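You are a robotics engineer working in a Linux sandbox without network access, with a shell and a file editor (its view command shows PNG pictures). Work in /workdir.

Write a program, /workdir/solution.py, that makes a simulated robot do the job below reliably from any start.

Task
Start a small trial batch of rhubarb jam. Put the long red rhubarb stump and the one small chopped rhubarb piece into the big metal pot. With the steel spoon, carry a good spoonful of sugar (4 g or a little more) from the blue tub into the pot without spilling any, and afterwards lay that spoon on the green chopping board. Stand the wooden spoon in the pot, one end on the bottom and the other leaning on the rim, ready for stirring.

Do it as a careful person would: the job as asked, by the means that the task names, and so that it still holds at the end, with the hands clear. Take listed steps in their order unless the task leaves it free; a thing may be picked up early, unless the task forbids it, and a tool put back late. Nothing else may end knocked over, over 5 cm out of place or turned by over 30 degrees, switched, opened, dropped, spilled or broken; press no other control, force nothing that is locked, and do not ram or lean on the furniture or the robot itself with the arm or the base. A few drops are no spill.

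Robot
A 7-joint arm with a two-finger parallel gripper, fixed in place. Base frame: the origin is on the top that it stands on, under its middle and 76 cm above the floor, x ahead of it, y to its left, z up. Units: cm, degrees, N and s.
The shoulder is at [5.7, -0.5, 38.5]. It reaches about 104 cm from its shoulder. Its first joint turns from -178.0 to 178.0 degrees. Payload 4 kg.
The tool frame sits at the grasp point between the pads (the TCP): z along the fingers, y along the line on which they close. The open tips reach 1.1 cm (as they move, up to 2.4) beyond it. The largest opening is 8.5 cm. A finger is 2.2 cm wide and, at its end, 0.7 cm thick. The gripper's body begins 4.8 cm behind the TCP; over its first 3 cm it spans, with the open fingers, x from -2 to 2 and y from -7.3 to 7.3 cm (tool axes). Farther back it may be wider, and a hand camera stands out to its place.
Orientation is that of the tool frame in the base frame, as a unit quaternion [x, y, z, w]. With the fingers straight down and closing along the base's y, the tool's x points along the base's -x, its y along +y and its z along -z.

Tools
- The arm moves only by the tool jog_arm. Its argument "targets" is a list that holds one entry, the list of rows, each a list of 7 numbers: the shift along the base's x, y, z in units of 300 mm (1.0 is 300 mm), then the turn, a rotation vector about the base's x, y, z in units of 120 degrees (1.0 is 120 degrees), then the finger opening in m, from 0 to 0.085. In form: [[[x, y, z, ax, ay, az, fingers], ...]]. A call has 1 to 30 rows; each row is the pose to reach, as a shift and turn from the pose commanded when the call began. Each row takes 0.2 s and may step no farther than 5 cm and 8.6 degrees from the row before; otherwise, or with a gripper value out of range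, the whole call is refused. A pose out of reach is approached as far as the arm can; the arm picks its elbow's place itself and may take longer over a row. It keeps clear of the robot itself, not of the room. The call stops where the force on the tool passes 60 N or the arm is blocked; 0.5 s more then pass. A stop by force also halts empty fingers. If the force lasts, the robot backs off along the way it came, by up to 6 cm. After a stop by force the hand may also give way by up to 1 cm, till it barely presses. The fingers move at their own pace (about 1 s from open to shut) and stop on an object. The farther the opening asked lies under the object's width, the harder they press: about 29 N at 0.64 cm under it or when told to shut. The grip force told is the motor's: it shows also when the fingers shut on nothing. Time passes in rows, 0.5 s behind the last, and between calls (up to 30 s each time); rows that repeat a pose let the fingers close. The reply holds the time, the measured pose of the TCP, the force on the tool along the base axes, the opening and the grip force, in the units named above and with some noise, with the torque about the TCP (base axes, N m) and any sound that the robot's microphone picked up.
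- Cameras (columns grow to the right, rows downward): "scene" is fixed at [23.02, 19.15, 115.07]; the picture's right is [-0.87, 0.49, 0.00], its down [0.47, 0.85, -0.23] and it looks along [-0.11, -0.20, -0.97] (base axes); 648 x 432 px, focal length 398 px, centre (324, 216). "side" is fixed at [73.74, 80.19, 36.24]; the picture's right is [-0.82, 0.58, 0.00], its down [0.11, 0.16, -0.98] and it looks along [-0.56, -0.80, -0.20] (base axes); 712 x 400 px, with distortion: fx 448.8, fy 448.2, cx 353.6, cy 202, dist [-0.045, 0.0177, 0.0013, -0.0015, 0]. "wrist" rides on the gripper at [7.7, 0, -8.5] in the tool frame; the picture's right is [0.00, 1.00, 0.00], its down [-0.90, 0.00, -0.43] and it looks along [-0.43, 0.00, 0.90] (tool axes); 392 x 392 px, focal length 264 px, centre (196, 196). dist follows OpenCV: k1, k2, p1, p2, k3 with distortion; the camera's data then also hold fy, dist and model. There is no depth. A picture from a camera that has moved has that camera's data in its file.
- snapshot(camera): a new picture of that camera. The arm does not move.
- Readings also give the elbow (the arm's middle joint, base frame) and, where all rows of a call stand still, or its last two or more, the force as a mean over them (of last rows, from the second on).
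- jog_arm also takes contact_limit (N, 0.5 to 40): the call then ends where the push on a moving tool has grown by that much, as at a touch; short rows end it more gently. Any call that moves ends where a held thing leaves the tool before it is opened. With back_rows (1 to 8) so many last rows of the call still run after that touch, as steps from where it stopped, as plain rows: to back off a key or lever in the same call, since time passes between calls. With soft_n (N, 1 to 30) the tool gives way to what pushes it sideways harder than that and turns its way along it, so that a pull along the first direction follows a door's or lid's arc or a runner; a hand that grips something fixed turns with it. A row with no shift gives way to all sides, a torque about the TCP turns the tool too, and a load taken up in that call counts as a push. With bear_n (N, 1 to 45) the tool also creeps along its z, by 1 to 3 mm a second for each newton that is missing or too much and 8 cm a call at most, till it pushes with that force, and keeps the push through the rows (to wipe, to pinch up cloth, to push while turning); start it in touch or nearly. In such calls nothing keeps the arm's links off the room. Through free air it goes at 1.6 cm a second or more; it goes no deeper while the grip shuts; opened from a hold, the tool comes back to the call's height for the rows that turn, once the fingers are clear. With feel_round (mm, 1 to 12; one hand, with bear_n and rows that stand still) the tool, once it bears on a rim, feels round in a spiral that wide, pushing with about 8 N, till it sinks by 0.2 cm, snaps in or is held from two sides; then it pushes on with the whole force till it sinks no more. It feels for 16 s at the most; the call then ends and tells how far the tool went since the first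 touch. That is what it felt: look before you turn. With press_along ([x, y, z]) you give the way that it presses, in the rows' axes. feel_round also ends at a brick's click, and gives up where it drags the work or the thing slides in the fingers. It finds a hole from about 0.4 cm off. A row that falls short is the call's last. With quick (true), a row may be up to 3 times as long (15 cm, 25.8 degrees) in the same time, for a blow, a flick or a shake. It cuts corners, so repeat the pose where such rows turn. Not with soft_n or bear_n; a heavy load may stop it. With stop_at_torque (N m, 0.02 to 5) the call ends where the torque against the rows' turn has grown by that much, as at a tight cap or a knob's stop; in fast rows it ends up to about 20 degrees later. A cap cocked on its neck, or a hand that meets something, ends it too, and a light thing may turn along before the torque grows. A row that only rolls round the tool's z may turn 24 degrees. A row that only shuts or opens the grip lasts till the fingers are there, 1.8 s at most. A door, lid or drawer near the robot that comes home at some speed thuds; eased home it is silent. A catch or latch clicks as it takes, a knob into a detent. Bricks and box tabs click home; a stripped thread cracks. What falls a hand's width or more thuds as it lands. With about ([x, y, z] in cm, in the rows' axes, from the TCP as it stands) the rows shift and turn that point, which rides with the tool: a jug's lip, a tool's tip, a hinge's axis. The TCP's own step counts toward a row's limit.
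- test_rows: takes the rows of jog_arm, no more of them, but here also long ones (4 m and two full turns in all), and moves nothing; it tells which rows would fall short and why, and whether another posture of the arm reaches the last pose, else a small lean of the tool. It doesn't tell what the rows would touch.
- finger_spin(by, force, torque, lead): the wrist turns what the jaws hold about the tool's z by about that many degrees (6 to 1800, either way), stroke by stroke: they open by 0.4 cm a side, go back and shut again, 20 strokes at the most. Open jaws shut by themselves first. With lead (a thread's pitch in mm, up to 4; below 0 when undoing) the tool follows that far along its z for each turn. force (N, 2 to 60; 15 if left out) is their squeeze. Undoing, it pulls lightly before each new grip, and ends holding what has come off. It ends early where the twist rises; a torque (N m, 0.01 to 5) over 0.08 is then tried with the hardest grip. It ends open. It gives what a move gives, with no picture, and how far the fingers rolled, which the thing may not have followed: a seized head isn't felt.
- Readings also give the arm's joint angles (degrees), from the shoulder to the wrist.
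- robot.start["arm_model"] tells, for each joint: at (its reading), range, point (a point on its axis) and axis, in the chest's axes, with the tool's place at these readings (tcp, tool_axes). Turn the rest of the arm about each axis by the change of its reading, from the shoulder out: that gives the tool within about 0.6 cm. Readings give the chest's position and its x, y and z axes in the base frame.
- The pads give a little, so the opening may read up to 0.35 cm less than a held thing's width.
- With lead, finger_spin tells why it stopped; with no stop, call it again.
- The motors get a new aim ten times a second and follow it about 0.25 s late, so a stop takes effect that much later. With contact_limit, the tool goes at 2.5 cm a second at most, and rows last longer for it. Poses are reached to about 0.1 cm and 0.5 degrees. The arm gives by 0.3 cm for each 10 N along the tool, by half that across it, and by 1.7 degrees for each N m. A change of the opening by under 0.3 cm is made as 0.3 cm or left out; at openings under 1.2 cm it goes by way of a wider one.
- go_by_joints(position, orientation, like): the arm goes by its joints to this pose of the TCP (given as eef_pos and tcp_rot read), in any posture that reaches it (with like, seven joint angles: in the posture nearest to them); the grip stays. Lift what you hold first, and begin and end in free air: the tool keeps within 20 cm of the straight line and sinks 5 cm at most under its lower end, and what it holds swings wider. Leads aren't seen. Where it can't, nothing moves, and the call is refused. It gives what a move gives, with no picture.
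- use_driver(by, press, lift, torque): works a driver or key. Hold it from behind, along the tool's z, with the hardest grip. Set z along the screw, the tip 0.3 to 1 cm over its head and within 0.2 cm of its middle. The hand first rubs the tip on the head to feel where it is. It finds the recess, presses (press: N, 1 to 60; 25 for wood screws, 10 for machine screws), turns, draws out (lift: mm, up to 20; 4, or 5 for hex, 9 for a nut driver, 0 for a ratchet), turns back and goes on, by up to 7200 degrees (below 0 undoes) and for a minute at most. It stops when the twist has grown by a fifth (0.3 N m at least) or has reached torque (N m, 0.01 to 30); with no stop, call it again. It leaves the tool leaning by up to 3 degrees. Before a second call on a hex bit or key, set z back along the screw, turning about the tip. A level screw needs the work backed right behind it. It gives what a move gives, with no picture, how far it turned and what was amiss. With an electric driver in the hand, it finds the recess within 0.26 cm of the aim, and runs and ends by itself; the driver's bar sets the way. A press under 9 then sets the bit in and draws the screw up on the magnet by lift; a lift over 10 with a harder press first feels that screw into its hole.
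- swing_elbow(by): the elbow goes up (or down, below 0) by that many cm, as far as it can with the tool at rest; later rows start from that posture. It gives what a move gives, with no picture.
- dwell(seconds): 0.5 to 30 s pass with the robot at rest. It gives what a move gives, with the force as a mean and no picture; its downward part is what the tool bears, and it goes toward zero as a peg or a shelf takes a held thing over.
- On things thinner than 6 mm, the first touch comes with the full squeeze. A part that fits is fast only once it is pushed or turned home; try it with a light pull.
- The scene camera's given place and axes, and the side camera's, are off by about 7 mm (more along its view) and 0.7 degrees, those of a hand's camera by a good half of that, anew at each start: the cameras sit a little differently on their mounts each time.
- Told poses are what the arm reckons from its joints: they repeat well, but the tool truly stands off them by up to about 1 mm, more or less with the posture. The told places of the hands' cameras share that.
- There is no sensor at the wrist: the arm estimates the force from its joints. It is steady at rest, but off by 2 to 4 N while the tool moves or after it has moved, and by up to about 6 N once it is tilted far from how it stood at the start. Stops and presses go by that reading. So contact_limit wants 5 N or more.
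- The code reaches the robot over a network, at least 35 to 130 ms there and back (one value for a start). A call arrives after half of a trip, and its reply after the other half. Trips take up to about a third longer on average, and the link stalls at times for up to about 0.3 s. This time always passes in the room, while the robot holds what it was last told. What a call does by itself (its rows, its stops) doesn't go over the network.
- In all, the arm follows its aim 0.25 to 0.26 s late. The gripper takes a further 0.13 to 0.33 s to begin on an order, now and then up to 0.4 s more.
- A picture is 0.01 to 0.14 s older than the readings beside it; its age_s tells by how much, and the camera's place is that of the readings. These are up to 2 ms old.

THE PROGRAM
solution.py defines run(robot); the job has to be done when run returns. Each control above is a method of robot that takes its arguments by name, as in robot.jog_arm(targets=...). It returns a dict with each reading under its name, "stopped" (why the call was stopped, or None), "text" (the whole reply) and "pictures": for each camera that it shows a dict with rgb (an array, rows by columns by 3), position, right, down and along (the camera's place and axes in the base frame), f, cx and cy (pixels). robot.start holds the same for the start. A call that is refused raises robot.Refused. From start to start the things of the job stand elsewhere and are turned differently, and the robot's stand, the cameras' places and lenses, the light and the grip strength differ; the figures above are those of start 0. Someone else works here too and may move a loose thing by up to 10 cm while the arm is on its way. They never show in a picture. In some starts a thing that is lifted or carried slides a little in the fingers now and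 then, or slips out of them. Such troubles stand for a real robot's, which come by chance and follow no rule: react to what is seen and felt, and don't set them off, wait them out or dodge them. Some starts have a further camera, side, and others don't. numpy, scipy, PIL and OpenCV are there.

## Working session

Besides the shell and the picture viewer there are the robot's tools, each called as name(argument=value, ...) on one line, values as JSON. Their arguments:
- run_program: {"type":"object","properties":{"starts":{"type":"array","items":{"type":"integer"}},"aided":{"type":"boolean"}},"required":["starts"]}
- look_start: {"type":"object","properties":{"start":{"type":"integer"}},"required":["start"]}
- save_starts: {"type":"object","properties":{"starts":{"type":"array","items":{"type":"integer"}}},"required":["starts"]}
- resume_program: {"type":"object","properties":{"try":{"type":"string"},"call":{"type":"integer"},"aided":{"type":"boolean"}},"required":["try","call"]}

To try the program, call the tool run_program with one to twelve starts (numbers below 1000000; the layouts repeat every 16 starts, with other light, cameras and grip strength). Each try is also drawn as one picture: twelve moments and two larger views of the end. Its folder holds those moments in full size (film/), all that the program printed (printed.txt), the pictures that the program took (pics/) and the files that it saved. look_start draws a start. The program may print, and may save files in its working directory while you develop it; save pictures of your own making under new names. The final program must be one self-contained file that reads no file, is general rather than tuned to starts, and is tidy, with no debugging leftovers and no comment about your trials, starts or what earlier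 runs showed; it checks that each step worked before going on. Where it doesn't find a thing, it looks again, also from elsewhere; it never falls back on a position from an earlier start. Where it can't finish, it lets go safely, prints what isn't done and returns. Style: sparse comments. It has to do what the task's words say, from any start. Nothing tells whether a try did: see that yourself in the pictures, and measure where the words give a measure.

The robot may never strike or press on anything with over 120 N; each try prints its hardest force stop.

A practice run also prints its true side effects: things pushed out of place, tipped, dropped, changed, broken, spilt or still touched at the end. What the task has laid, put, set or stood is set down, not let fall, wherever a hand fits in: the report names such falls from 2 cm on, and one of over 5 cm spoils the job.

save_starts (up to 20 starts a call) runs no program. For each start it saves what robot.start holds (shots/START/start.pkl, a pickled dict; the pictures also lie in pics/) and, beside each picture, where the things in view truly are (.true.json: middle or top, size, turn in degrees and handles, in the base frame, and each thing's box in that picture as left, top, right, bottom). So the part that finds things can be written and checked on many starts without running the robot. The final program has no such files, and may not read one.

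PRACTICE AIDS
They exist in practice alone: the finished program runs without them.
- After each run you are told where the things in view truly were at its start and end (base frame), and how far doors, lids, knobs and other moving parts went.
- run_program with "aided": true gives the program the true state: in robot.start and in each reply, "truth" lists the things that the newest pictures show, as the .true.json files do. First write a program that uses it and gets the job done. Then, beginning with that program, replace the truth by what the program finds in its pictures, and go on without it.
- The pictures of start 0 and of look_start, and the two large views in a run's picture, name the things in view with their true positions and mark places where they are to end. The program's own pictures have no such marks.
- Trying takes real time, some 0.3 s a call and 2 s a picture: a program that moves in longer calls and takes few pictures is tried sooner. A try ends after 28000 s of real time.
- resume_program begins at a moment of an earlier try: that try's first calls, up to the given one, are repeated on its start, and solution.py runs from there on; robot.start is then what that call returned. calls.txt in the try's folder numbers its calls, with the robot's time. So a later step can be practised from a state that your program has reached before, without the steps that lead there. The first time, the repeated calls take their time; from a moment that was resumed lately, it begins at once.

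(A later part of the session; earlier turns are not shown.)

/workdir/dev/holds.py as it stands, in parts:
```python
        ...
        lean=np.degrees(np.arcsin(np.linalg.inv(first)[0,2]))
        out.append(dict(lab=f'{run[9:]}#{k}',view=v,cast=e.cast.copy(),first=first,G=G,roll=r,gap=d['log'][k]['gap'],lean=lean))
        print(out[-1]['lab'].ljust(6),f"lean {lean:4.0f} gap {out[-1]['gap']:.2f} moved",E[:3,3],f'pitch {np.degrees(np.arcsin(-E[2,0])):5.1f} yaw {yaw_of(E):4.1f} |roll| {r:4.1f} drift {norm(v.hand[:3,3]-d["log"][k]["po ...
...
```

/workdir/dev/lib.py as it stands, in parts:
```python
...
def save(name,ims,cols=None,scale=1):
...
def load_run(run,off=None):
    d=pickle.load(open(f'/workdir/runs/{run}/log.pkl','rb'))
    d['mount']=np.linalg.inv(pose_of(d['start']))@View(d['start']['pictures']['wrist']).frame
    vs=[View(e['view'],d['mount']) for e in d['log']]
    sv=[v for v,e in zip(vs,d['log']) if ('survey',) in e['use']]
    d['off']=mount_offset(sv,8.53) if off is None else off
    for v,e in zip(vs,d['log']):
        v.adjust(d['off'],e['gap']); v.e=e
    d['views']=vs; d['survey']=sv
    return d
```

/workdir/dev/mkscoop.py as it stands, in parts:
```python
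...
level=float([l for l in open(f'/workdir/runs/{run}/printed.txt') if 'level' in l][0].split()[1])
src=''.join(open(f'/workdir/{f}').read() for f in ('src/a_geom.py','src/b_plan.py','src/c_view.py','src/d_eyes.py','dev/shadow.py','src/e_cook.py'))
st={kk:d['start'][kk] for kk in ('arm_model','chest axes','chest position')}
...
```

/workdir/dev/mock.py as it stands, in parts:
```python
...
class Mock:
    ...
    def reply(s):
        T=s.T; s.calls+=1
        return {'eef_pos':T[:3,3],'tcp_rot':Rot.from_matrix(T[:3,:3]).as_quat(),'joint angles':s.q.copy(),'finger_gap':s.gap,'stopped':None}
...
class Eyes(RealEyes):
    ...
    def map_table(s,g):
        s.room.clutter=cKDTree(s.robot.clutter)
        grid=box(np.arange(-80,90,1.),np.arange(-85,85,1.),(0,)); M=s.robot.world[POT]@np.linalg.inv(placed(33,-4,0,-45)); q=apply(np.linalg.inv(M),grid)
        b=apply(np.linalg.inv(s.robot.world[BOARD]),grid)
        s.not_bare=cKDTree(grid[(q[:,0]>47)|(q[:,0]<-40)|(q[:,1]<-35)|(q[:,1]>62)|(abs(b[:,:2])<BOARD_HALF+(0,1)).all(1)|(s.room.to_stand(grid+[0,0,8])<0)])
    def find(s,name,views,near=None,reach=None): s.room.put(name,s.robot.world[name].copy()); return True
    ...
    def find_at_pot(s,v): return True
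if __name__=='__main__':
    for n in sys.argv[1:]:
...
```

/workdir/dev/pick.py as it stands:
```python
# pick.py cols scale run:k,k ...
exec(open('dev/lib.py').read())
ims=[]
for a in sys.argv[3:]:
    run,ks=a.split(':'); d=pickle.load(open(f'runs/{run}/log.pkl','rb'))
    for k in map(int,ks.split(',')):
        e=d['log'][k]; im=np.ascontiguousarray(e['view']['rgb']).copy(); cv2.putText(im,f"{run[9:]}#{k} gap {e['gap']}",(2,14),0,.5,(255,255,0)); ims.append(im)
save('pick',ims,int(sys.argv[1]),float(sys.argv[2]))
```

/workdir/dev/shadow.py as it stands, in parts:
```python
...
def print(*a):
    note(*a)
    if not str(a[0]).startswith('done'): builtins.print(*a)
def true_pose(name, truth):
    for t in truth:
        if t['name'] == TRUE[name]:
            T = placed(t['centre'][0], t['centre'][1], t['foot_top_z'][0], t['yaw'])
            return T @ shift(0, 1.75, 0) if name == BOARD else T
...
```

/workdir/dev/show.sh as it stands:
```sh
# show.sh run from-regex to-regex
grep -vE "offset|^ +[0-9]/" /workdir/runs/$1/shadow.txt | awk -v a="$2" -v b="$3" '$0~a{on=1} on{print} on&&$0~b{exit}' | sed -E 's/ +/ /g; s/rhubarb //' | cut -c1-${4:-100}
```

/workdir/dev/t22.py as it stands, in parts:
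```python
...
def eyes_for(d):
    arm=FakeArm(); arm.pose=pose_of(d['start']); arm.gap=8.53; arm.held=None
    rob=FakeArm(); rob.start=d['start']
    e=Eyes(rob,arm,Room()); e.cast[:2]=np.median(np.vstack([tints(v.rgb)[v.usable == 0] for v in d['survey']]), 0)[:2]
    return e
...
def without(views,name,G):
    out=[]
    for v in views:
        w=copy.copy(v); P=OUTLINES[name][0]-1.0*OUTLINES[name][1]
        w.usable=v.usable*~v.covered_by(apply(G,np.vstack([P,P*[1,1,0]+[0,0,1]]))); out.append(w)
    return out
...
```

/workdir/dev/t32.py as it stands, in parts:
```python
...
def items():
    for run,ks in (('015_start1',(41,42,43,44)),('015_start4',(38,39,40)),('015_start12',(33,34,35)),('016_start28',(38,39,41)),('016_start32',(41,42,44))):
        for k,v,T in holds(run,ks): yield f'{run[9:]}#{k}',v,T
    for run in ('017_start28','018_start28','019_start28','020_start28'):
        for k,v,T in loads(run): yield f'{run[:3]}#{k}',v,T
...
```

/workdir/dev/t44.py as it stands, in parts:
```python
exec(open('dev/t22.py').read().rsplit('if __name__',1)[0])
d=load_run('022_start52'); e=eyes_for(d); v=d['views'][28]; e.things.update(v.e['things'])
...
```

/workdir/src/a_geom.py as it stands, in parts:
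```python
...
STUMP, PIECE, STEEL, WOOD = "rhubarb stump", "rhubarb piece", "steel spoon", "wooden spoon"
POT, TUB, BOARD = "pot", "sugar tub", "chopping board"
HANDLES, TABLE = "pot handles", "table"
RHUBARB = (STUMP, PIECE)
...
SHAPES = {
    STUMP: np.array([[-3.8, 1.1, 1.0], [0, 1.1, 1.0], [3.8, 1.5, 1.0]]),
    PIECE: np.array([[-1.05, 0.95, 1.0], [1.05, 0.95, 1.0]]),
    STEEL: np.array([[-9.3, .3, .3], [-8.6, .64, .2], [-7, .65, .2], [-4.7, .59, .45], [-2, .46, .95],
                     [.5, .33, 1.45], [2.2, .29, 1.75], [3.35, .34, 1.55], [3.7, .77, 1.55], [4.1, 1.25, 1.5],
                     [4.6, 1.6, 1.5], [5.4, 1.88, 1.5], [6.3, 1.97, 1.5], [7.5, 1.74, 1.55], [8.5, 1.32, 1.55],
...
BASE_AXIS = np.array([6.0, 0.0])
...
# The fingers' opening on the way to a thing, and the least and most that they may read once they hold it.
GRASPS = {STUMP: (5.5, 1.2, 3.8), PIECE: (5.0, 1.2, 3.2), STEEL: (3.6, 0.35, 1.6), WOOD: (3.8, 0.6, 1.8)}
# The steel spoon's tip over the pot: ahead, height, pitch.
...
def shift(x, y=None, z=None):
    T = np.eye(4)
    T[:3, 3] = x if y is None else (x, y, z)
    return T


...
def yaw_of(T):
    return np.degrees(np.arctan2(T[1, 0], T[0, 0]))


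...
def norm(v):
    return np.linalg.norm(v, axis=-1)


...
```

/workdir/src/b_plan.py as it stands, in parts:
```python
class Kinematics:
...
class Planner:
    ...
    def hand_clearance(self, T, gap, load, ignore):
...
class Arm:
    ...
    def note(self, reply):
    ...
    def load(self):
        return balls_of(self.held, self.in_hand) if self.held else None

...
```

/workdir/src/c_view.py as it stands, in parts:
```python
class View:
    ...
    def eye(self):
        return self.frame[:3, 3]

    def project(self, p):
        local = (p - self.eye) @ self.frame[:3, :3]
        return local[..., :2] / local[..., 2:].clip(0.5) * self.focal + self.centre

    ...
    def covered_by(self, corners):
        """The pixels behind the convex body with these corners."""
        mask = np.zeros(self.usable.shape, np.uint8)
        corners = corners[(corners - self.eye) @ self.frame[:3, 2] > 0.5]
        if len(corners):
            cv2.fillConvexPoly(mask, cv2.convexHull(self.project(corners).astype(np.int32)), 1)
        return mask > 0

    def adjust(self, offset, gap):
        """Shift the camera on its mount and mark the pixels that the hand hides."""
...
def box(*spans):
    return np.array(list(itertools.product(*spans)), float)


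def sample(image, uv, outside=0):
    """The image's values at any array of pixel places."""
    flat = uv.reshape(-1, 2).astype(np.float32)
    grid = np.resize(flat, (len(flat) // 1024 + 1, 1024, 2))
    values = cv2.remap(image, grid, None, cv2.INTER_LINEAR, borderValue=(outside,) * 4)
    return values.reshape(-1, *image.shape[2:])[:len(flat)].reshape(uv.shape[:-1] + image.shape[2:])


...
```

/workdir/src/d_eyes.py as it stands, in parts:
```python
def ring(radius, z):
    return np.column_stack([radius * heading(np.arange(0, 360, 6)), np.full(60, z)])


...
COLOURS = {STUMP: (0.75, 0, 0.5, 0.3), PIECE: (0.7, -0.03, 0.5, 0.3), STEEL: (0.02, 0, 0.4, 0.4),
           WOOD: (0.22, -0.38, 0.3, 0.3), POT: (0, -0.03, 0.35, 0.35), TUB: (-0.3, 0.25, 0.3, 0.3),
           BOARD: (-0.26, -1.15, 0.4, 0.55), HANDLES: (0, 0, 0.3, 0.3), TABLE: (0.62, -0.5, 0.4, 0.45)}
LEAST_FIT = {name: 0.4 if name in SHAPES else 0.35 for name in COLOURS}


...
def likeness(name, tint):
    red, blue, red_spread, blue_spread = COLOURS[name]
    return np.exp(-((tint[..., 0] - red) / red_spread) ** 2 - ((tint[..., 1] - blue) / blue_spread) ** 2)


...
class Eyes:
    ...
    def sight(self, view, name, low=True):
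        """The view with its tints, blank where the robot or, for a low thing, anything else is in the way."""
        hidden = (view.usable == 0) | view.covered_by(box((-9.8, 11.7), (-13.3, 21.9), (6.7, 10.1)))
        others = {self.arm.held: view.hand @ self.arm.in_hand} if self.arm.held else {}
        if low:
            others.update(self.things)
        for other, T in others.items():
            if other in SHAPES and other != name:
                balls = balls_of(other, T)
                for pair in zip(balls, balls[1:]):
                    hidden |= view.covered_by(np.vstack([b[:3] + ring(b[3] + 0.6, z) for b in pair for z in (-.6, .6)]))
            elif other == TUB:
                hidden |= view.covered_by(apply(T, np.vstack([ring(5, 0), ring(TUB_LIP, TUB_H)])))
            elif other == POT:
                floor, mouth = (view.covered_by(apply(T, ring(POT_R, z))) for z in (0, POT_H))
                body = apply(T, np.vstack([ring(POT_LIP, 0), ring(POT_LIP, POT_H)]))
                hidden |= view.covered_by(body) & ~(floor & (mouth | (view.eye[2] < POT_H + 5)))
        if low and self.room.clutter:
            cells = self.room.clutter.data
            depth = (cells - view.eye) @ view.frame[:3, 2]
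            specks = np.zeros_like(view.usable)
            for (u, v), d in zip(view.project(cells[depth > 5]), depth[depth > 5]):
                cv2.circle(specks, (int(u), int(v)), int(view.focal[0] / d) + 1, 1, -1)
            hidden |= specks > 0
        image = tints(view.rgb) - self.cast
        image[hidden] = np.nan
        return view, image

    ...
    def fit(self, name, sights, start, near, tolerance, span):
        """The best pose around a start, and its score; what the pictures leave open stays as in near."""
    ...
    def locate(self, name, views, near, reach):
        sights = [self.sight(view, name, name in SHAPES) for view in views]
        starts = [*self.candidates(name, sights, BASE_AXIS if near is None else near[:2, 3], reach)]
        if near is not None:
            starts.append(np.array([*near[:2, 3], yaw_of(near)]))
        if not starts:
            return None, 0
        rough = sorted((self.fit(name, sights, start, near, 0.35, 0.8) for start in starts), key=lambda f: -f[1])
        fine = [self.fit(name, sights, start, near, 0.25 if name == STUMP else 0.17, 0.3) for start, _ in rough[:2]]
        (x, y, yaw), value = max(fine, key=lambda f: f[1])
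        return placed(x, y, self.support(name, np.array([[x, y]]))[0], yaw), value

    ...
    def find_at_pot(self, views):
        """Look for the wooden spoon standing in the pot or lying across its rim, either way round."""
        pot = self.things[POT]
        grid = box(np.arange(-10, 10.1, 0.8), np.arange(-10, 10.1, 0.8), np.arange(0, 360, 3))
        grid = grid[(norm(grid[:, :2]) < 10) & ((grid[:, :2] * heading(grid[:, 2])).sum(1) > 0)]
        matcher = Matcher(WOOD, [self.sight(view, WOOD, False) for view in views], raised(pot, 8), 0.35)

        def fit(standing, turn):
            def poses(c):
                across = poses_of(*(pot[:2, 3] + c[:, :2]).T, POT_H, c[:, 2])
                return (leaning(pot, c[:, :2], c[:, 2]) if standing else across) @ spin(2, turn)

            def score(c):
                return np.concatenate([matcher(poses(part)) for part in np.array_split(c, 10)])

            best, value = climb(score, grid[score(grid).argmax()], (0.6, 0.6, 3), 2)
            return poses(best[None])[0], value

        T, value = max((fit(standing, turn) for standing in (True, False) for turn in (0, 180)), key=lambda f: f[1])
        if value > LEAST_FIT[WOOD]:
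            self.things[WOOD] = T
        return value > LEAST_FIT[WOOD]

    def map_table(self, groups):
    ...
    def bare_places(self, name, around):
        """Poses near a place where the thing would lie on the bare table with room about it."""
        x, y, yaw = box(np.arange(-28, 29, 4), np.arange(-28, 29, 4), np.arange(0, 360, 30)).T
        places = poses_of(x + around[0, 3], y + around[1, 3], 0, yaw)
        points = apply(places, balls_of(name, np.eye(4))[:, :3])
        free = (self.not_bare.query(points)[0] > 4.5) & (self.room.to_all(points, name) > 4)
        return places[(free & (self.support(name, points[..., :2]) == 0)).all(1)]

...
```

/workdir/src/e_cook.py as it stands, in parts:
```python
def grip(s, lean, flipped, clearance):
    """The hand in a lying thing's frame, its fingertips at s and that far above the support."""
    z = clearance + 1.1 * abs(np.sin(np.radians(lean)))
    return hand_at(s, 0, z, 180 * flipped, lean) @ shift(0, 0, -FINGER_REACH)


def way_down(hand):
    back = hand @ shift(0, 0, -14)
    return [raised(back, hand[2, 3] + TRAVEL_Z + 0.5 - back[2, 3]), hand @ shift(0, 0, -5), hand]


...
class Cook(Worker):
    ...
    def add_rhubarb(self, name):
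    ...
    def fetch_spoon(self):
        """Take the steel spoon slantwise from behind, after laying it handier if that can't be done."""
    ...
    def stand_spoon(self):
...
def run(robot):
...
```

```bash
cd /workdir && cat > dev/where.py <<'EOF'
# where.py run name : distinct true places over time
import pickle,sys
for a in sys.argv[2:]:
  d=pickle.load(open(f'/workdir/runs/{a}/log.pkl','rb')); last=None; out=[]
  for k,e in enumerate(d['log']):
    for t in e['truth']:
        if t['name']==sys.argv[1] and (last is None or max(abs(x-y) for x,y in zip(last,t['centre']))>.25):
            last=t['centre']; out.append(f"#{k}{'H' if e['held'] else ''} {t['centre']} y{t['yaw']:.0f} t{t['tilt']}")
  print(a,' | '.join(out))
EOF
R="023_start58 023_start59 023_start60 023_start61 023_start62 023_start63"
for n in "rhubarb stump" "rhubarb piece" "spoon" "wooden spoon"; do echo $n; python dev/where.py "$n" $R | cut -c10-420; done; grep DROP runs/023*/shadow.txt | cut -c15- | sed 's/shadow.txt:DROP//'
```

```text
rhubarb stump
58 #0 [40.0, 28.3, 1.7] y-76 t0 | #25 [31.2, -4.8, 1.1] y154 t154 | #28H [30.9, -5.9, 31.2] y-81 t163 | #29 [30.2, -5.3, 1.0] y-83 t161
59 #0 [40.0, 23.3, 1.7] y-76 t0 | #25 [28.5, -2.1, 1.6] y169 t117
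60 #0 [40.0, 28.3, 1.7] y-76 t0 | #25 [32.1, -0.1, 1.1] y-140 t154 | #30H [30.6, -5.3, 31.1] y-62 t154 | #31 [30.3, -5.2, 1.1] y-62 t154
61 #0 [40.0, 28.3, 1.7] y-76 t0 | #25 [42.2, 5.8, 0.5] y-31 t161
62 #0 [40.0, 23.3, 1.7] y-76 t0 | #25 [43.1, 5.1, 0.5] y13 t161 | #28H [29.6, -8.6, 31.1] y36 t154 | #29 [29.8, -8.4, 1.1] y35 t154
63 #0 [40.0, 18.3, 1.7] y-76 t0 | #25H [30.1, -14.6, 31.4] y-97 t1 | #26 [33.9, -19.1, 1.1] y-66 t154 | #29H [28.3, -14.3, 31.1] y-140 t164 | #30 [28.6, -14.2, 1.1] y-142 t154
rhubarb piece
58 #0 [32.2, 34.3, 1.6] y-55 t0 | #32 [36.1, 0.9, 1.3] y-121 t179 | #37H [33.9, 0.1, 31.5] y-60 t180 | #38 [34.3, -0.4, 1.3] y-60 t179
59 #0 [32.2, 29.3, 1.6] y-55 t0 | #28 [32.1, 29.0, 1.6] y-51 t0 | #31H [31.1, -7.0, 31.3] y-120 t0 | #32 [31.3, -6.8, 1.3] y-121 t0
60 #0 [32.2, 34.3, 1.6] y-55 t0 | #34 [36.6, 21.6, 0.8] y-67 t0 | #37H [31.8, -1.6, 31.3] y-140 t4 | #38 [31.7, -1.3, 1.3] y-140 t0
61 #0 [32.2, 34.3, 1.6] y-55 t0 | #52 [46.0, 21.1, 0.9] y123 t140 | #59 [17.9, 25.1, 0.9] y119 t142
62 #0 [32.2, 29.3, 1.6] y-55 t0 | #32 [33.0, 22.3, 1.6] y-66 t179 | #35H [33.7, -5.0, 31.6] y-140 t180 | #36 [33.5, -5.1, 1.3] y-140 t179
63 #0 [32.2, 24.3, 1.6] y-55 t0 | #33 [31.2, 24.9, 1.9] y51 t90
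spoon
58 #0 [6.2, 27.3, 0.9] y128 t0 | #44 [7.3, 28.2, 0.9] y155 t0 | #47 [7.2, 32.2, 0.9] y180 t0 | #49 [7.7, 32.3, 0.9] y-178 t4 | #52H [7.7, 32.3, 20.4] y-179 t3 | #53H [24.6, -13.4, 24.8] y-135 t3 | #55H [22.9, -15.2, 19.2] y-135 t1 | #56H [32.0, 4.8, 26.8] y-96 t0 | #57H [31.7, 4.8, 26.5] y-96 t3 | #58H [37.4, 30.3, 20.2] y91 t2 | #59 [37.3, 38.1, 1.7] y92 t4
59 #0 [5.3, 28.3, 0.9] y-37 t0 | #38 [-3.3, 38.0, 0.9] y-104 t2 | #41 [0.7, 42.2, 0.9] y149 t0 | #43H [0.8, 42.0, 20.2] y149 t0 | #44H [13.4, -33.1, 24.6] y60 t2 | #46H [14.5, -30.6, 19.0] y60 t5 | #47H [27.6, -14.8, 26.6] y61 t9 | #48H [27.2, -14.7, 26.6] y61 t9 | #49H [37.1, 24.0, 20.0] y103 t13 | #50 [37.5, 33.2, 1.7] y103 t14
60 #0 [9.1, 33.7, 0.9] y163 t0 | #44H [9.2, 33.8, 20.3] y163 t2 | #45 [33.5, -2.1, 1.4] y106 t14
61 #0 [7.7, 35.7, 0.9] y-128 t0 | #89 [8.6, 35.8, 0.9] y179 t0 | #92H [8.6, 35.7, 20.4] y179 t0 | #93H [11.3, -26.5, 24.7] y45 t2 | #95H [13.0, -24.7, 19.2] y45 t2 | #96H [27.2, -11.8, 26.6] y55 t1 | #97H [27.5, -11.7, 26.6] y56 t1 | #98H [36.7, 28.5, 20.2] y91 t1 | #99 [37.2, 37.6, 1.7] y91 t0
62 #0 [5.0, 39.7, 0.9] y177 t0 | #42 [10.8, 42.9, 0.9] y171 t4 | #45 [6.8, 38.8, 0.9] y150 t0 | #47H [6.8, 38.9, 20.3] y150 t1 | #48H [13.3, -33.1, 24.7] y60 t2 | #50H [14.7, -30.9, 19.2] y60 t4 | #51H [26.6, -17.5, 26.7] y60 t3 | #52H [26.5, -17.7, 26.4] y60 t4 | #53H [37.6, 23.3, 20.1] y91 t2 | #54 [37.9, 33.4, 1.7] y92 t0
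63 #0 [4.0, 31.1, 0.9] y-33 t0 | #163 [10.0, 36.5, 0.9] y156 t0 | #166H [10.1, 32.5, 20.3] y155 t0 | #167H [9.8, -34.8, 24.7] y30 t3 | #169H [12.0, -33.5, 19.2] y30 t2 | #170H [23.0, -18.7, 26.8] y30 t3 | #172H [38.0, 20.6, 20.2] y93 t2 | #173 [37.5, 28.4, 1.7] y93 t0
wooden spoon
58 #0 [32.0, 18.0, 0.8] y0 t0 | #62 [35.7, -2.9, 16.7] y-38 t14 | #65H [35.3, -6.0, 36.8] y-45 t13 | #66 [30.0, -1.2, 10.5] y-45 t43
59 #0 [32.0, 13.0, 0.8] y0 t0 | #53 [36.3, -4.9, 16.7] y-47 t1 | #56H [33.8, -12.2, 36.7] y-75 t1 | #57 [32.0, -5.1, 10.5] y-75 t42
60 #0 [32.0, 18.0, 0.8] y0 t0 | #116H [35.3, -6.4, 36.5] y-45 t9 | #117 [33.8, -3.7, 16.7] y-45 t14 | #120H [35.3, -5.9, 36.7] y-45 t13 | #121 [30.1, -0.7, 10.6] y-44 t44
61 #0 [32.0, 18.0, 0.8] y0 t0 | #102 [32.6, 15.2, 0.8] y-13 t0
62 #0 [32.0, 13.0, 0.8] y0 t0 | #57 [34.2, -10.2, 16.7] y-61 t1 | #60H [34.0, -12.2, 36.7] y-75 t3 | #61 [32.3, -5.0, 10.5] y-75 t42
63 #0 [32.0, 8.0, 0.8] y0 t0 | #176 [33.5, -15.1, 16.7] y-77 t1 | #179H [33.8, -17.1, 36.7] y-74 t0 | #180 [31.9, -9.9, 10.6] y-74 t43
58/ rhubarb stump in travel at [39.   8.1 29.9]
58/ rhubarb piece in travel at [36.   6.4 31.2]
58/ steel spoon in jog at [ 7.4 31.9 22.2]
58/ wooden spoon in travel at [33.   2.8 38.2]
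59/ rhubarb stump in travel at [38.2 -0.5 29.8]
59/ rhubarb piece in jog at [32.2 29.4 21.4]
59/ steel spoon in travel at [-1.8 36.5 21.4]
59/ wooden spoon in travel at [35.3 -0.1 32.4]
60/ rhubarb stump in travel at [39.9  4.5 29.9]
60/ rhubarb piece in travel at [36.4 25.7 24.9]
60/ steel spoon in travel at [35.2  0.1 22.6]
60/ wooden spoon in jog at [32.8 -3.3 38.7]
61/ rhubarb stump in travel at [42.  11.3 27.7]
61/ rhubarb piece in travel at [37.1 10.5 30.1]
61/ steel spoon in jog at [10.9 35.8 10.8]
61/ wooden spoon in travel at [30.6 17.2 23.5]
62/ rhubarb stump in travel at [40.8  5.7 27.9]
62/ rhubarb piece in travel at [34.1 26.2 22.7]
62/ steel spoon in travel at [ 6.3 39.7 22. ]
62/ wooden spoon in travel at [34.4 -5.3 35.7]
63/ rhubarb stump in jog at [ 29.9 -14.7  28.1]
63/ rhubarb piece in jog at [32.1 24.4 21.4]
63/ steel spoon in travel at [ 7.3 36.2 23.3]
63/ wooden spoon in travel at [ 34.3 -10.8  36.1]
```

```bash
cd /workdir && sh dev/show.sh 023_start63 "DROP rhubarb piece" "FAILED" | grep -v "0\.[012][0-9] NOT" | head -30; echo; sh dev/show.sh 023_start61 "DROP rhubarb piece" "FAILED" | head -30;  python dev/pick.py 4 0.85 023_start63:33,34,35,36 023_start61:25,52,59,102
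```

```text
DROP piece in jog at [32.1 24.4 21.4]
setback: the piece slipped out of the fingers
 38/110 piece 0.30 NOT FOUND 
 41/119 piece 0.33 NOT FOUND 
 42/121 piece 0.37 NOT FOUND 
 43/123 piece 0.31 NOT FOUND 
 44/125 piece 0.36 NOT FOUND 
 48/136 piece 0.34 NOT FOUND 
 49/140 piece 0.33 NOT FOUND 
setback: the piece is nowhere to be seen
 59/170 piece 0.30 NOT FOUND 
 60/173 piece 0.34 NOT FOUND 
 61/175 piece 0.38 NOT FOUND 
 62/177 piece 0.31 NOT FOUND 
 63/179 piece 0.36 NOT FOUND 
 67/189 piece 0.33 NOT FOUND 
 68/193 piece 0.36 NOT FOUND 
setback: the piece is nowhere to be seen
 71/205 piece 0.31 NOT FOUND 
 76/215 piece 0.32 NOT FOUND 
 79/223 piece 0.34 NOT FOUND 
 80/225 piece 0.37 NOT FOUND 
 81/227 piece 0.31 NOT FOUND 
 82/229 piece 0.37 NOT FOUND 
 86/239 piece 0.33 NOT FOUND 
 87/243 piece 0.34 NOT FOUND 
setback: the piece is nowhere to be seen
 90/256 pot 0.75 dx 0.19 dy 0.04 dz 0.00 yaw -1.0 
 90/256 sugar tub 0.49 dx 0.09 dy 0.00 
 90/256 chopping board 0.67 dx 0.02 dy 0.05 dz 0.00 yaw -0.0 

DROP piece in travel at [37.1 10.5 30.1]
setback: the piece slipped out of the fingers
 52/133 piece 0.20 NOT FOUND 
 53/135 piece 0.23 NOT FOUND 
 54/137 piece 0.46 dx 0.69 dy -0.28 dz 0.30 yaw -0.5 [40.31 82.44]
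 55/140 piece 0.39 NOT FOUND 
 56/142 piece 0.55 dx 0.33 dy -0.23 dz 0.30 yaw 4.5 [0.37 5. ]
 57/144 piece 0.48 dx 0.02 dy -0.58 dz 0.30 yaw 3.5 [0.47 1.05]
 58/146 piece 0.54 dx 0.02 dy -0.17 dz 0.30 yaw 0.9 [0.41 2.55]
setback: no clear way for the arm
setback: no clear way for the arm
setback: no clear way for the arm
 59/161 pot 0.63 dx -0.31 dy -0.48 dz 0.00 yaw -1.0 
 59/161 sugar tub 0.45 dx -0.67 dy 0.19 
 59/161 chopping board 0.56 dx 0.52 dy -0.70 dz 0.00 yaw 0.3 
 59/161 wooden spoon 0.56 dx -0.53 dy -0.60 dz 0.50 yaw 0.7 
 59/161 steel spoon 0.51 dx 0.39 dy 0.18 dz 0.00 yaw 3.4 
 80/208 piece 0.50 dx -0.02 dy -0.34 dz 0.30 yaw 1.1 [0.18 0. ]
 81/210 piece 0.65 dx 0.01 dy -0.24 dz 0.30 yaw 1.1 [0.1 0. ]
setback: no clear way for the arm
setback: no clear way for the arm
setback: no clear way for the arm
setback: no clear way for the arm
setback: no clear way for the arm
setback: no clear way for the arm
FAILED add_('rhubarb piece',)
```

View /workdir/pics/pick.png

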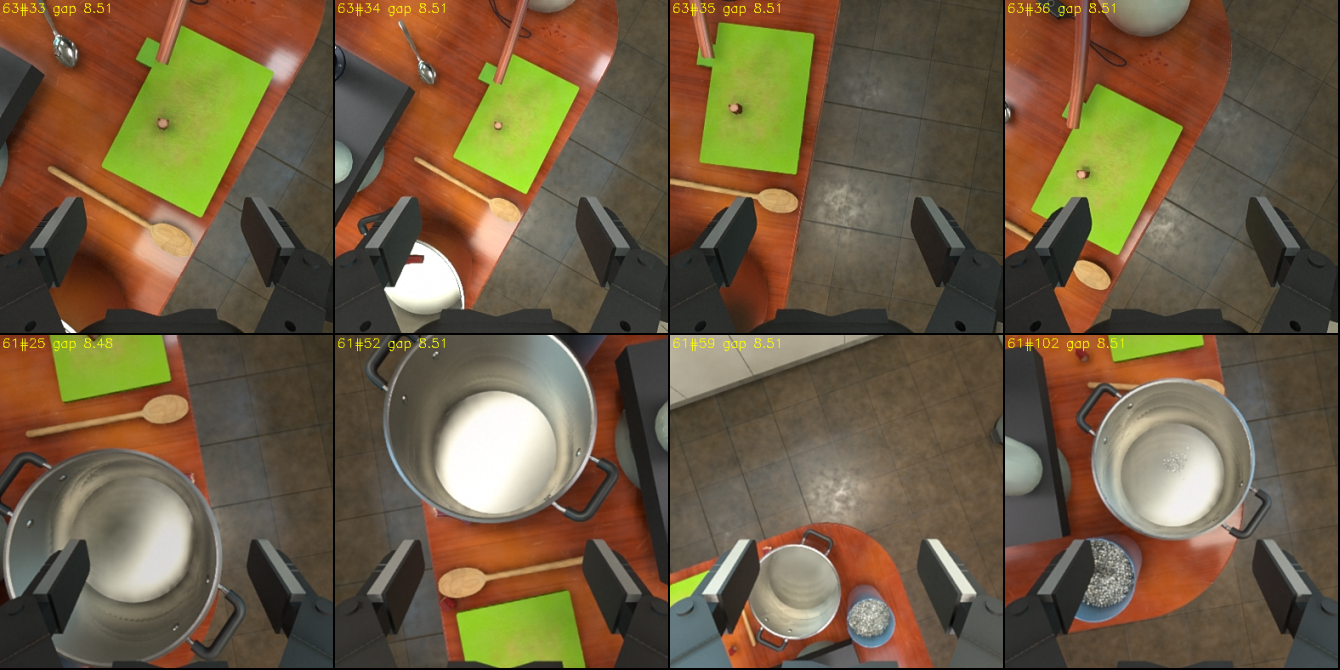

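```bash
cd /workdir && cat > dev/replay.py <<'EOF'
exec(open('/workdir/dev/mock.py').read().rsplit("if __name__",1)[0])
def replay(run,k,things=None):
    d=pickle.load(open(f'/workdir/runs/{run}/log.pkl','rb')); e=d['log'][k]
    r=Mock(int(run.split('start')[1])%16); r.start=d['start']; r.kin=Kinematics(r.start); r.q=e['q'].copy(); r.gap=e['gap']; r.clutter=d['clutter']
    c=Cook(r); c.things.update(things or d['log'][min(k+1,len(d['log'])-1)]['things']); r.world.update({k:v.copy() for k,v in c.things.items()})
    c.room.clutter=cKDTree(d['clutter']); c.eyes.not_bare=cKDTree(d['not_bare']); c.arm.note(r.reply())
    return c,r,d
EOF
cat > dev/t48.py <<'EOF'
exec(open('/workdir/dev/replay.py').read())
c,r,d=replay('023_start61',81,things=None); 
c.things.update(d['log'][81]['things']); r.world.update(c.things)
print({k:(v[:3,3],round(yaw_of(v))) for k,v in c.things.items()})
C=d['clutter']; p=c.things[POT][:2,3]; print('clutter near pot',C[norm(C[:,:2]-p)<28][::3])
try: c.add_rhubarb(PIECE)
except Setback as t: print(t, c.arm.held)
print('--- wood')
c,r,d=replay('023_start61',103); print({k:(v[:3,3],round(yaw_of(v))) for k,v in c.things.items()})
try: c.stand_spoon()
except Setback as t: print(t, c.arm.held)
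print('--- steel')
c,r,d=replay('023_start60',45); print({k:(v[:3,3],round(yaw_of(v))) for k,v in c.things.items()})
C=d['clutter']; p=c.things[POT][:2,3]; print('clutter near pot',C[norm(C[:,:2]-p)<28][::3])
try: c.fetch_spoon()
except Setback as t: print(t, c.arm.held)
print('--- piece')
c,r,d=replay('023_start63',113); print({k:(v[:3,3],round(yaw_of(v))) for k,v in c.things.items()})
EOF
python dev/t48.py; sh dev/show.sh 023_start63 "^ +90/" "FAILED" | head -20;  sh dev/show.sh 023_start61 "DROP wood" "FAILED" | head -8
```

```text
{'pot': (array([32.44, -4.12,  0.  ]), 134), 'chopping board': (array([33.66, 37.2 ,  0.  ]), -89), 'wooden spoon': (array([31.37, 17.6 ,  0.  ]), 1), 'steel spoon': (array([ 7.6 , 35.28,  0.  ]), -125), 'rhubarb stump': (array([41.17,  5.47,  0.  ]), 156), 'sugar tub': (array([ 17.33, -19.81,   0.  ]), 0), 'rhubarb piece': (array([18.2 , 25.25,  0.  ]), 120)}
clutter near pot []
--- wood
{'pot': (array([32.78, -4.44,  0.  ]), 134), 'chopping board': (array([34.16, 37.33,  0.  ]), -89), 'rhubarb stump': (array([41.17,  5.47,  0.  ]), 156), 'sugar tub': (array([ 17.74, -19.93,   0.  ]), 0), 'rhubarb piece': (array([18.14, 25.18,  0.11]), 120), 'steel spoon': (array([37.  , 37.25,  0.8 ]), 92)}
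 90/256 pot 0.75 dx 0.19 dy 0.04 dz 0.00 yaw -1.0 
 90/256 sugar tub 0.49 dx 0.09 dy 0.00 
 90/256 chopping board 0.67 dx 0.02 dy 0.05 dz 0.00 yaw -0.0 
 90/256 wooden spoon 0.71 dx 0.23 dy -0.04 dz 0.00 yaw -0.3 
 90/256 steel spoon 0.77 dx -0.16 dy 0.01 dz 0.00 yaw 1.2 
 111/300 piece 0.22 NOT FOUND 
 112/303 piece 0.25 NOT FOUND 
 113/306 piece 0.29 NOT FOUND 
 114/308 piece 0.26 NOT FOUND 
 115/310 piece 0.24 NOT FOUND 
 116/312 piece 0.30 NOT FOUND 
 117/315 piece 0.23 NOT FOUND 
 118/318 piece 0.26 NOT FOUND 
 119/321 piece 0.33 NOT FOUND 
 120/323 piece 0.42 dx 8.40 dy 32.67 dz -0.80 yaw 37.7 
setback: no clear way for the arm
setback: no clear way for the arm
setback: no clear way for the arm
 121/327 pot 0.76 dx 0.19 dy 0.01 dz 0.00 yaw -1.0 
 121/327 sugar tub 0.38 dx 0.22 dy 0.00 
DROP wooden spoon in travel at [30.6 17.2 23.5]
setback: the wooden spoon slipped out of the fingers
 102/307 pot 0.60 dx 0.03 dy -0.34 dz 0.00 yaw -1.0 [0.16 0. ]
 102/307 leaning False None [([32.6, 15.2, 0.8], -13.0, 0, [0.0, 1.6])]
 103/309 pot 0.64 dx 0.16 dy -0.46 dz 0.00 yaw -1.0 [0.17 0. ]
 103/309 leaning False None [([32.6, 15.2, 0.8], -13.0, 0, [0.0, 1.6])]
 104/311 wooden spoon 0.72 dx 0.12 dy -0.34 dz 0.00 yaw -0.0 [30.47 25.88]
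setback: no clear way for the armTraceback (most recent call last):
  File "/workdir/dev/t48.py", line 10, in <module>
    try: c.stand_spoon()
         ~~~~~~~~~~~~~^^
  File "/workdir/src/e_cook.py", line 477, in stand_spoon
    stands = (WOOD not in self.things or self.room.in_pot(WOOD)) and self.spoon_stands()
                                                                     ~~~~~~~~~~~~~~~~~^^
  File "/workdir/src/e_cook.py", line 452, in spoon_stands
    return self.things[WOOD][2, 0] < -0.4
           ~~~~~~~~~~~^^^^^^
KeyError: 'wooden spoon'
```

```bash
cd /workdir && cat > dev/t48.py <<'EOF'
exec(open('/workdir/dev/replay.py').read())
import traceback
def show(c): print({k:(v[:3,3],round(yaw_of(v))) for k,v in c.things.items()})
print('--- wood')
c,r,d=replay('023_start61',104); show(c)
try: c.stand_spoon()
except Setback as t: traceback.print_exc(limit=-4)
for lean,fl,s in itertools.product((0,15,-15),(0,1),(-3,)):
    K=np.array(way_down(c.things[WOOD]@grip(s,lean,fl,.05))); print(lean,fl,c.planner.hand_clearance(K,3.8,None,WOOD)[0])
print('--- steel')
c,r,d=replay('023_start60',45); show(c)
try: c.fetch_spoon()
except Setback as t: traceback.print_exc(limit=-4)
print(len(c.eyes.bare_places(STEEL,c.things[STEEL])))
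for lean,fl,s in itertools.product((-15,0,15,30),(0,1),(-1,)):
    K=np.array(way_down(c.things[STEEL]@grip(s,lean,fl,.15))); print(lean,fl,c.planner.hand_clearance(K,3.6,None,STEEL)[0])
EOF
python dev/t48.py 2>&1 | grep -v '^ *[~^]*$' | cut -c1-330
```

```text
Traceback (most recent call last):
  File "/workdir/src/e_cook.py", line 472, in take_wooden_spoon
    self.take(WOOD, grips)
  File "/workdir/src/e_cook.py", line 168, in take
    keys, _ = self.approach(name, lambda T: [(cost, way_down(T @ g), None) for cost, g in grips],
  File "/workdir/src/e_cook.py", line 159, in approach
    keys, note = self.go(list(options(self.things[name])), **how)
  File "/workdir/src/e_cook.py", line 64, in go
    raise NoWay("no clear way for the arm")
NoWay: no clear way for the arm
--- wood
{'pot': (array([32.78, -4.44,  0.  ]), 134), 'chopping board': (array([34.16, 37.33,  0.  ]), -89), 'rhubarb stump': (array([41.17,  5.47,  0.  ]), 156), 'sugar tub': (array([ 17.74, -19.93,   0.  ]), 0), 'rhubarb piece': (array([18.14, 25.18,  0.11]), 120), 'steel spoon': (array([37.  , 37.25,  0.8 ]), 92), 'wooden spoon': (arr
0 0 [5.63 0.54 2.1 ]
0 1 [5.63 0.54 1.3 ]
15 0 [ 4.71 -1.44  0.93]
15 1 [5.95 0.75 1.14]
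-15 0 [5.95 0.75 1.14]
-15 1 [ 4.71 -1.44  0.93]
--- steel
{'pot': (array([32.92, -3.98,  0.  ]), 134), 'sugar tub': (array([ 17.95, -19.98,   0.  ]), 0), 'chopping board': (array([34.94, 38.02,  0.  ]), -89), 'wooden spoon': (array([32.66, 18.12,  0.  ]), -1), 'rhubarb stump': (array([29.64, -5.07,  0.5 ]), 116), 'rhubarb piece': (array([31.51, -1.2 ,  0.5 ]), 40)}
Traceback (most recent call last):
  File "/workdir/dev/t48.py", line 14, in <module>
    print(len(c.eyes.bare_places(STEEL,c.things[STEEL])))
KeyError: 'steel spoon'
```

```bash
cd /workdir && sh dev/show.sh 023_start60 "DROP steel" "FAILED" | head -16; python dev/pick.py 3 1.1 023_start60:45,46,47
```

```text
DROP steel spoon in travel at [35.2 0.1 22.6]
setback: the steel spoon slipped out of the fingers
 45/140 steel spoon 0.35 NOT FOUND 
 46/142 steel spoon 0.35 NOT FOUND 
 47/144 steel spoon 0.37 NOT FOUND 
 48/146 steel spoon 0.45 dx 16.38 dy 19.01 dz 0.00 yaw 121.8 [ 35.21 152.28]
setback: no clear way for the arm
setback: no clear way for the arm
setback: no clear way for the arm
 49/149 pot 0.67 dx 0.54 dy -0.06 dz 0.00 yaw -1.0 
 49/149 sugar tub 0.41 dx 0.30 dy -0.33 
 49/149 chopping board 0.59 dx -0.13 dy 0.45 dz 0.00 yaw -0.1 
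 49/149 wooden spoon 0.53 dx 0.63 dy 0.00 dz 0.00 yaw -0.8 
 49/149 steel spoon 0.26 NOT FOUND 
 70/197 steel spoon 0.30 NOT FOUND 
 71/199 steel spoon 0.37 NOT FOUND 
```

View /workdir/pics/pick.png

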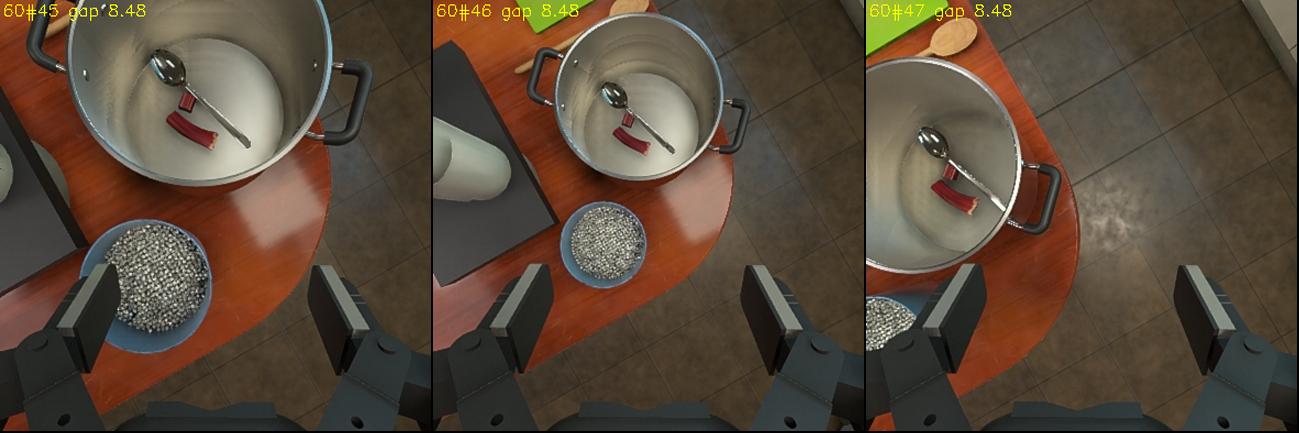

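```bash
cd /workdir && cat > dev/crops.py <<'EOF'
# crops.py name half_cm run:k,k
exec(open('dev/t22.py').read().rsplit('if __name__',1)[0])
ims=[]; name=sys.argv[1]; half=float(sys.argv[2])
for a in sys.argv[3:]:
    run,ks=a.split(':'); d=load_run(run,np.zeros(3))
    for k in map(int,ks.split(',')):
        v=d['views'][k]; v.adjust(d.get('off'),v.e['gap']); t=[t for t in v.e['truth'] if t['name']==name]
        if not t: continue
        p=np.array(t[0]['centre']); u=v.project(p); r=half*v.focal[0]/norm(p-v.eye)
        g=np.linspace(-r,r,200); im=sample(v.rgb,np.stack(np.meshgrid(u[0]+g,u[1]+g),-1)).clip(0,255).astype(np.uint8).copy()
        cv2.putText(im,f'{run[9:]}#{k}',(2,14),0,.5,(255,255,0)); ims.append(im)
save('pick',ims,6)
EOF
python dev/crops.py "rhubarb piece" 3.5 023_start63:33,34,35,38,41,42 023_start61:52,53,54,55,56,58 023_start58:32,33,34,36 023_start62:32,34
```

```text
(no output)
```

View /workdir/pics/pick.png

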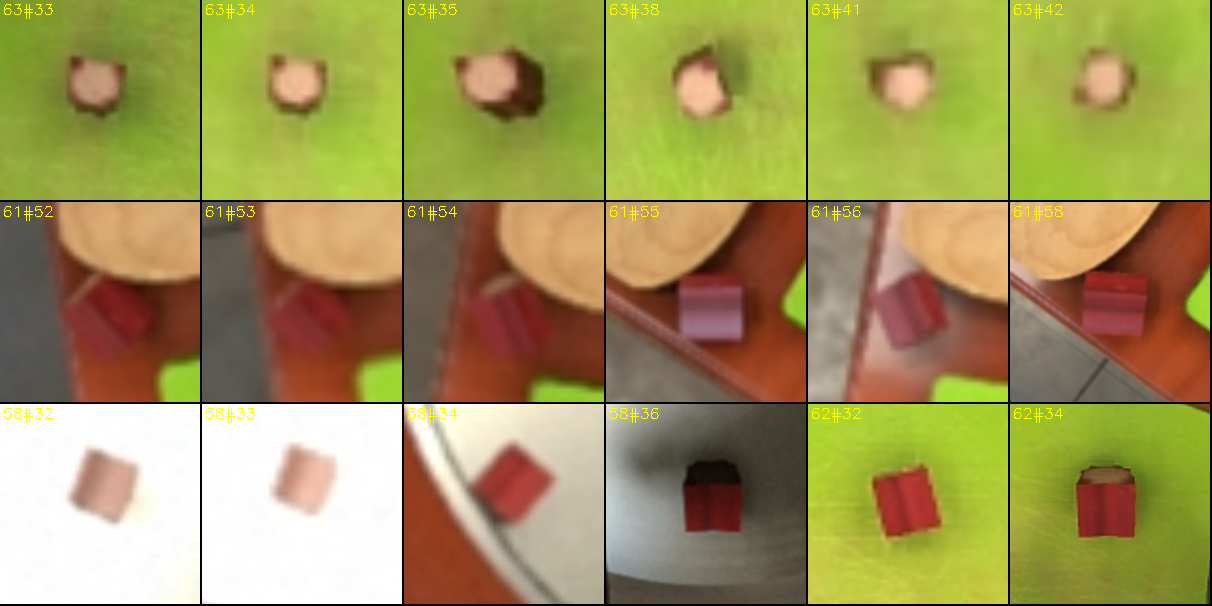

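```bash
cd /workdir && rm -rf src_v2 && cp -r src src_v2 && python - <<'EOF'
s=open('src/a_geom.py').read()
s=s.replace('HANDLES, TABLE = "pot handles", "table"','HANDLES, TABLE, FLESH = "pot handles", "table", "cut face"')
s=s.replace("GRASPS = {STUMP: (5.5, 1.2, 3.8), PIECE: (5.0, 1.2, 3.2)","GRASPS = {STUMP: (5.5, 1.2, 8.2), PIECE: (5.0, 1.2, 3.2)")
open('src/a_geom.py','w').write(s)

s=open('src/d_eyes.py').read()
s=s.replace("""           BOARD: (-0.26, -1.15, 0.4, 0.55), HANDLES: (0, 0, 0.3, 0.3), TABLE: (0.62, -0.5, 0.4, 0.45)}
LEAST_FIT = {name: 0.4 if name in SHAPES else 0.35 for name in COLOURS}
""","""           BOARD: (-0.26, -1.15, 0.4, 0.55), HANDLES: (0, 0, 0.3, 0.3), TABLE: (0.62, -0.5, 0.4, 0.45),
           FLESH: (0.25, -0.16, 0.2, 0.18)}
LEAST_FIT = {name: 0.45 if name in SHAPES else 0.35 for name in COLOURS}
""")
s=s.replace("""    return np.exp(-((tint[..., 0] - red) / red_spread) ** 2 - ((tint[..., 1] - blue) / blue_spread) ** 2)
""","""    like = np.exp(-((tint[..., 0] - red) / red_spread) ** 2 - ((tint[..., 1] - blue) / blue_spread) ** 2)
    return np.maximum(like, 0.75 * likeness(FLESH, tint)) if name in RHUBARB else like
""")
s=s.replace("""        hidden = (view.usable == 0) | view.covered_by(box((-9.8, 11.7), (-13.3, 21.9), (6.7, 10.1)))
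""","""        hidden = (view.usable == 0) | view.covered_by(box((-9.8, 11.7), (-13.3, 21.9), (6.7, 10.1)))
        for radius, top, xy in ((11, 7, (0, 0)), (5.5, 40, BASE_AXIS)):
            hidden |= view.covered_by(np.vstack([ring(radius, 0), ring(radius, top)]) + (*xy, 0))
""")
s=s.replace("""        fine = [self.fit(name, sights, start, near, 0.25 if name == STUMP else 0.17, 0.3) for start, _ in rough[:2]]
        (x, y, yaw), value = max(fine, key=lambda f: f[1])
""","""        fine = [self.fit(name, sights, start, near, 0.25 if name == STUMP else 0.17, 0.3) for start, _ in rough[:3]]
        if near is not None and name in SHAPES:
            fine = [(c, value + 0.12 * (norm(c[:2] - near[:2, 3]) < 1.2)) for c, value in fine]
        (x, y, yaw), value = max(fine, key=lambda f: f[1])
""")
s=s.replace("""        if value > LEAST_FIT[WOOD]:
            self.things[WOOD] = T
        return value > LEAST_FIT[WOOD]
""","""        if value > LEAST_FIT[POT]:
            self.things[WOOD] = T
        return value > LEAST_FIT[POT]
""")
open('src/d_eyes.py','w').write(s)
EOF
cat > dev/t49.py <<'EOF'
# true and false scores of the rhubarb in logged single views
exec(open('dev/t22.py').read().rsplit('if __name__',1)[0])
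name={'p':PIECE,'s':STUMP,'t':STEEL}[sys.argv[1]]
for a in sys.argv[2:]:
    run,ks=a.split(':'); d=load_run(run); e=eyes_for(d); e.room.clutter=cKDTree(d['clutter']); row=[]
    for k in eval('['+ks+']'):
        v=d['views'][k]; e.things.clear(); e.things.update(v.e['things']); e.things.pop(name,None); G=true_pose(name,v.e['truth'])
        near=shift(*(v.eye+v.frame[:3,2]*v.eye[2]/-v.frame[2,2]))@shift(30,30,0)
        T,val=e.locate(name,[v],None,85)
        if G is None: row.append(f'#{k} -/{val:.2f}'); continue
        F,neg=e.locate(name,without([v],name,G),None,85)
        row.append(f'#{k} {val:.2f}({norm(T[:2,3]-G[:2,3]):.1f})/{neg:.2f}')
    print(run,' '.join(row),flush=True)
EOF
export OMP_NUM_THREADS=1 OPENBLAS_NUM_THREADS=1
python dev/t49.py p "023_start63:*range(33,52),*range(111,121)" 023_start58:22,32,33,34,36 > /tmp/a.txt & python dev/t49.py p "023_start61:22,*range(52,59)" 023_start62:22,32,33,34 023_start60:22,34,35,36 > /tmp/b.txt; python dev/t49.py t "023_start60:*range(45,49),*range(70,78)" >> /tmp/b.txt; wait; cat /tmp/a.txt /tmp/b.txt
```

```text
023_start63 #33 0.41(0.1)/0.28 #34 0.38(0.1)/0.28 #35 0.42(0.5)/0.15 #36 0.38(0.4)/0.28 #37 0.38(0.2)/0.31 #38 0.38(0.2)/0.26 #39 0.42(0.5)/0.16 #40 0.41(0.4)/0.29 #41 0.36(0.2)/0.33 #42 0.37(33.7)/0.37 #43 0.31(18.3)/0.31 #44 0.36(54.1)/0.36 #45 0.24(52.2)/0.24 #46 0.34(0.2)/0.23 #47 0.36(0.1)/0.26 #48 0.37(0.1)/0.34 #49 0.33(29.7)/0.33 #50 0.26(29.9)/0.26 #51 0.19(77.2)/0.19 #111 0.37(0.2)/0.19 #112 0.37(0.3)/0.31 #113 0.44(0.3)/0.23 #114 0.42(0.3)/0.28 #115 0.40(57.1)/0.40 #116 0.42(0.0)/0.29 #117 0.40(0.5)/0.12 #118 0.40(0.4)/0.25 #119 0.34(0.3)/0.33 #120 0.41(33.8)/0.41
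023_start58 #22 0.71(0.5)/0.19 #32 0.25(0.4)/0.20 #33 0.23(19.5)/0.23 #34 0.73(0.4)/0.20 #36 0.44(0.5)/0.13
023_start61 #22 0.70(0.3)/0.22 #52 0.43(0.7)/0.22 #53 0.47(0.8)/0.23 #54 0.46(0.7)/0.19 #55 0.32(0.2)/0.19 #56 0.51(0.4)/0.17 #57 0.45(0.3)/0.17 #58 0.50(0.2)/0.22
023_start62 #22 0.70(0.2)/0.22 #32 0.55(0.1)/0.22 #33 0.56(0.2)/0.19 #34 0.59(0.1)/0.06
023_start60 #22 0.69(0.3)/0.27 #34 0.71(0.3)/0.20 #35 0.63(0.2)/0.21 #36 0.64(0.1)/0.23
023_start60 #45 0.35(22.1)/0.35 #46 0.35(20.3)/0.35 #47 0.37(15.5)/0.37 #48 0.43(25.1)/0.43 #70 0.33(13.8)/0.33 #71 0.42(47.0)/0.42 #72 0.37(19.8)/0.37 #73 0.34(12.5)/0.34 #74 0.35(51.9)/0.35 #75 0.39(71.9)/0.39 #76 0.44(19.2)/0.44 #77 0.38(68.9)/0.38
```

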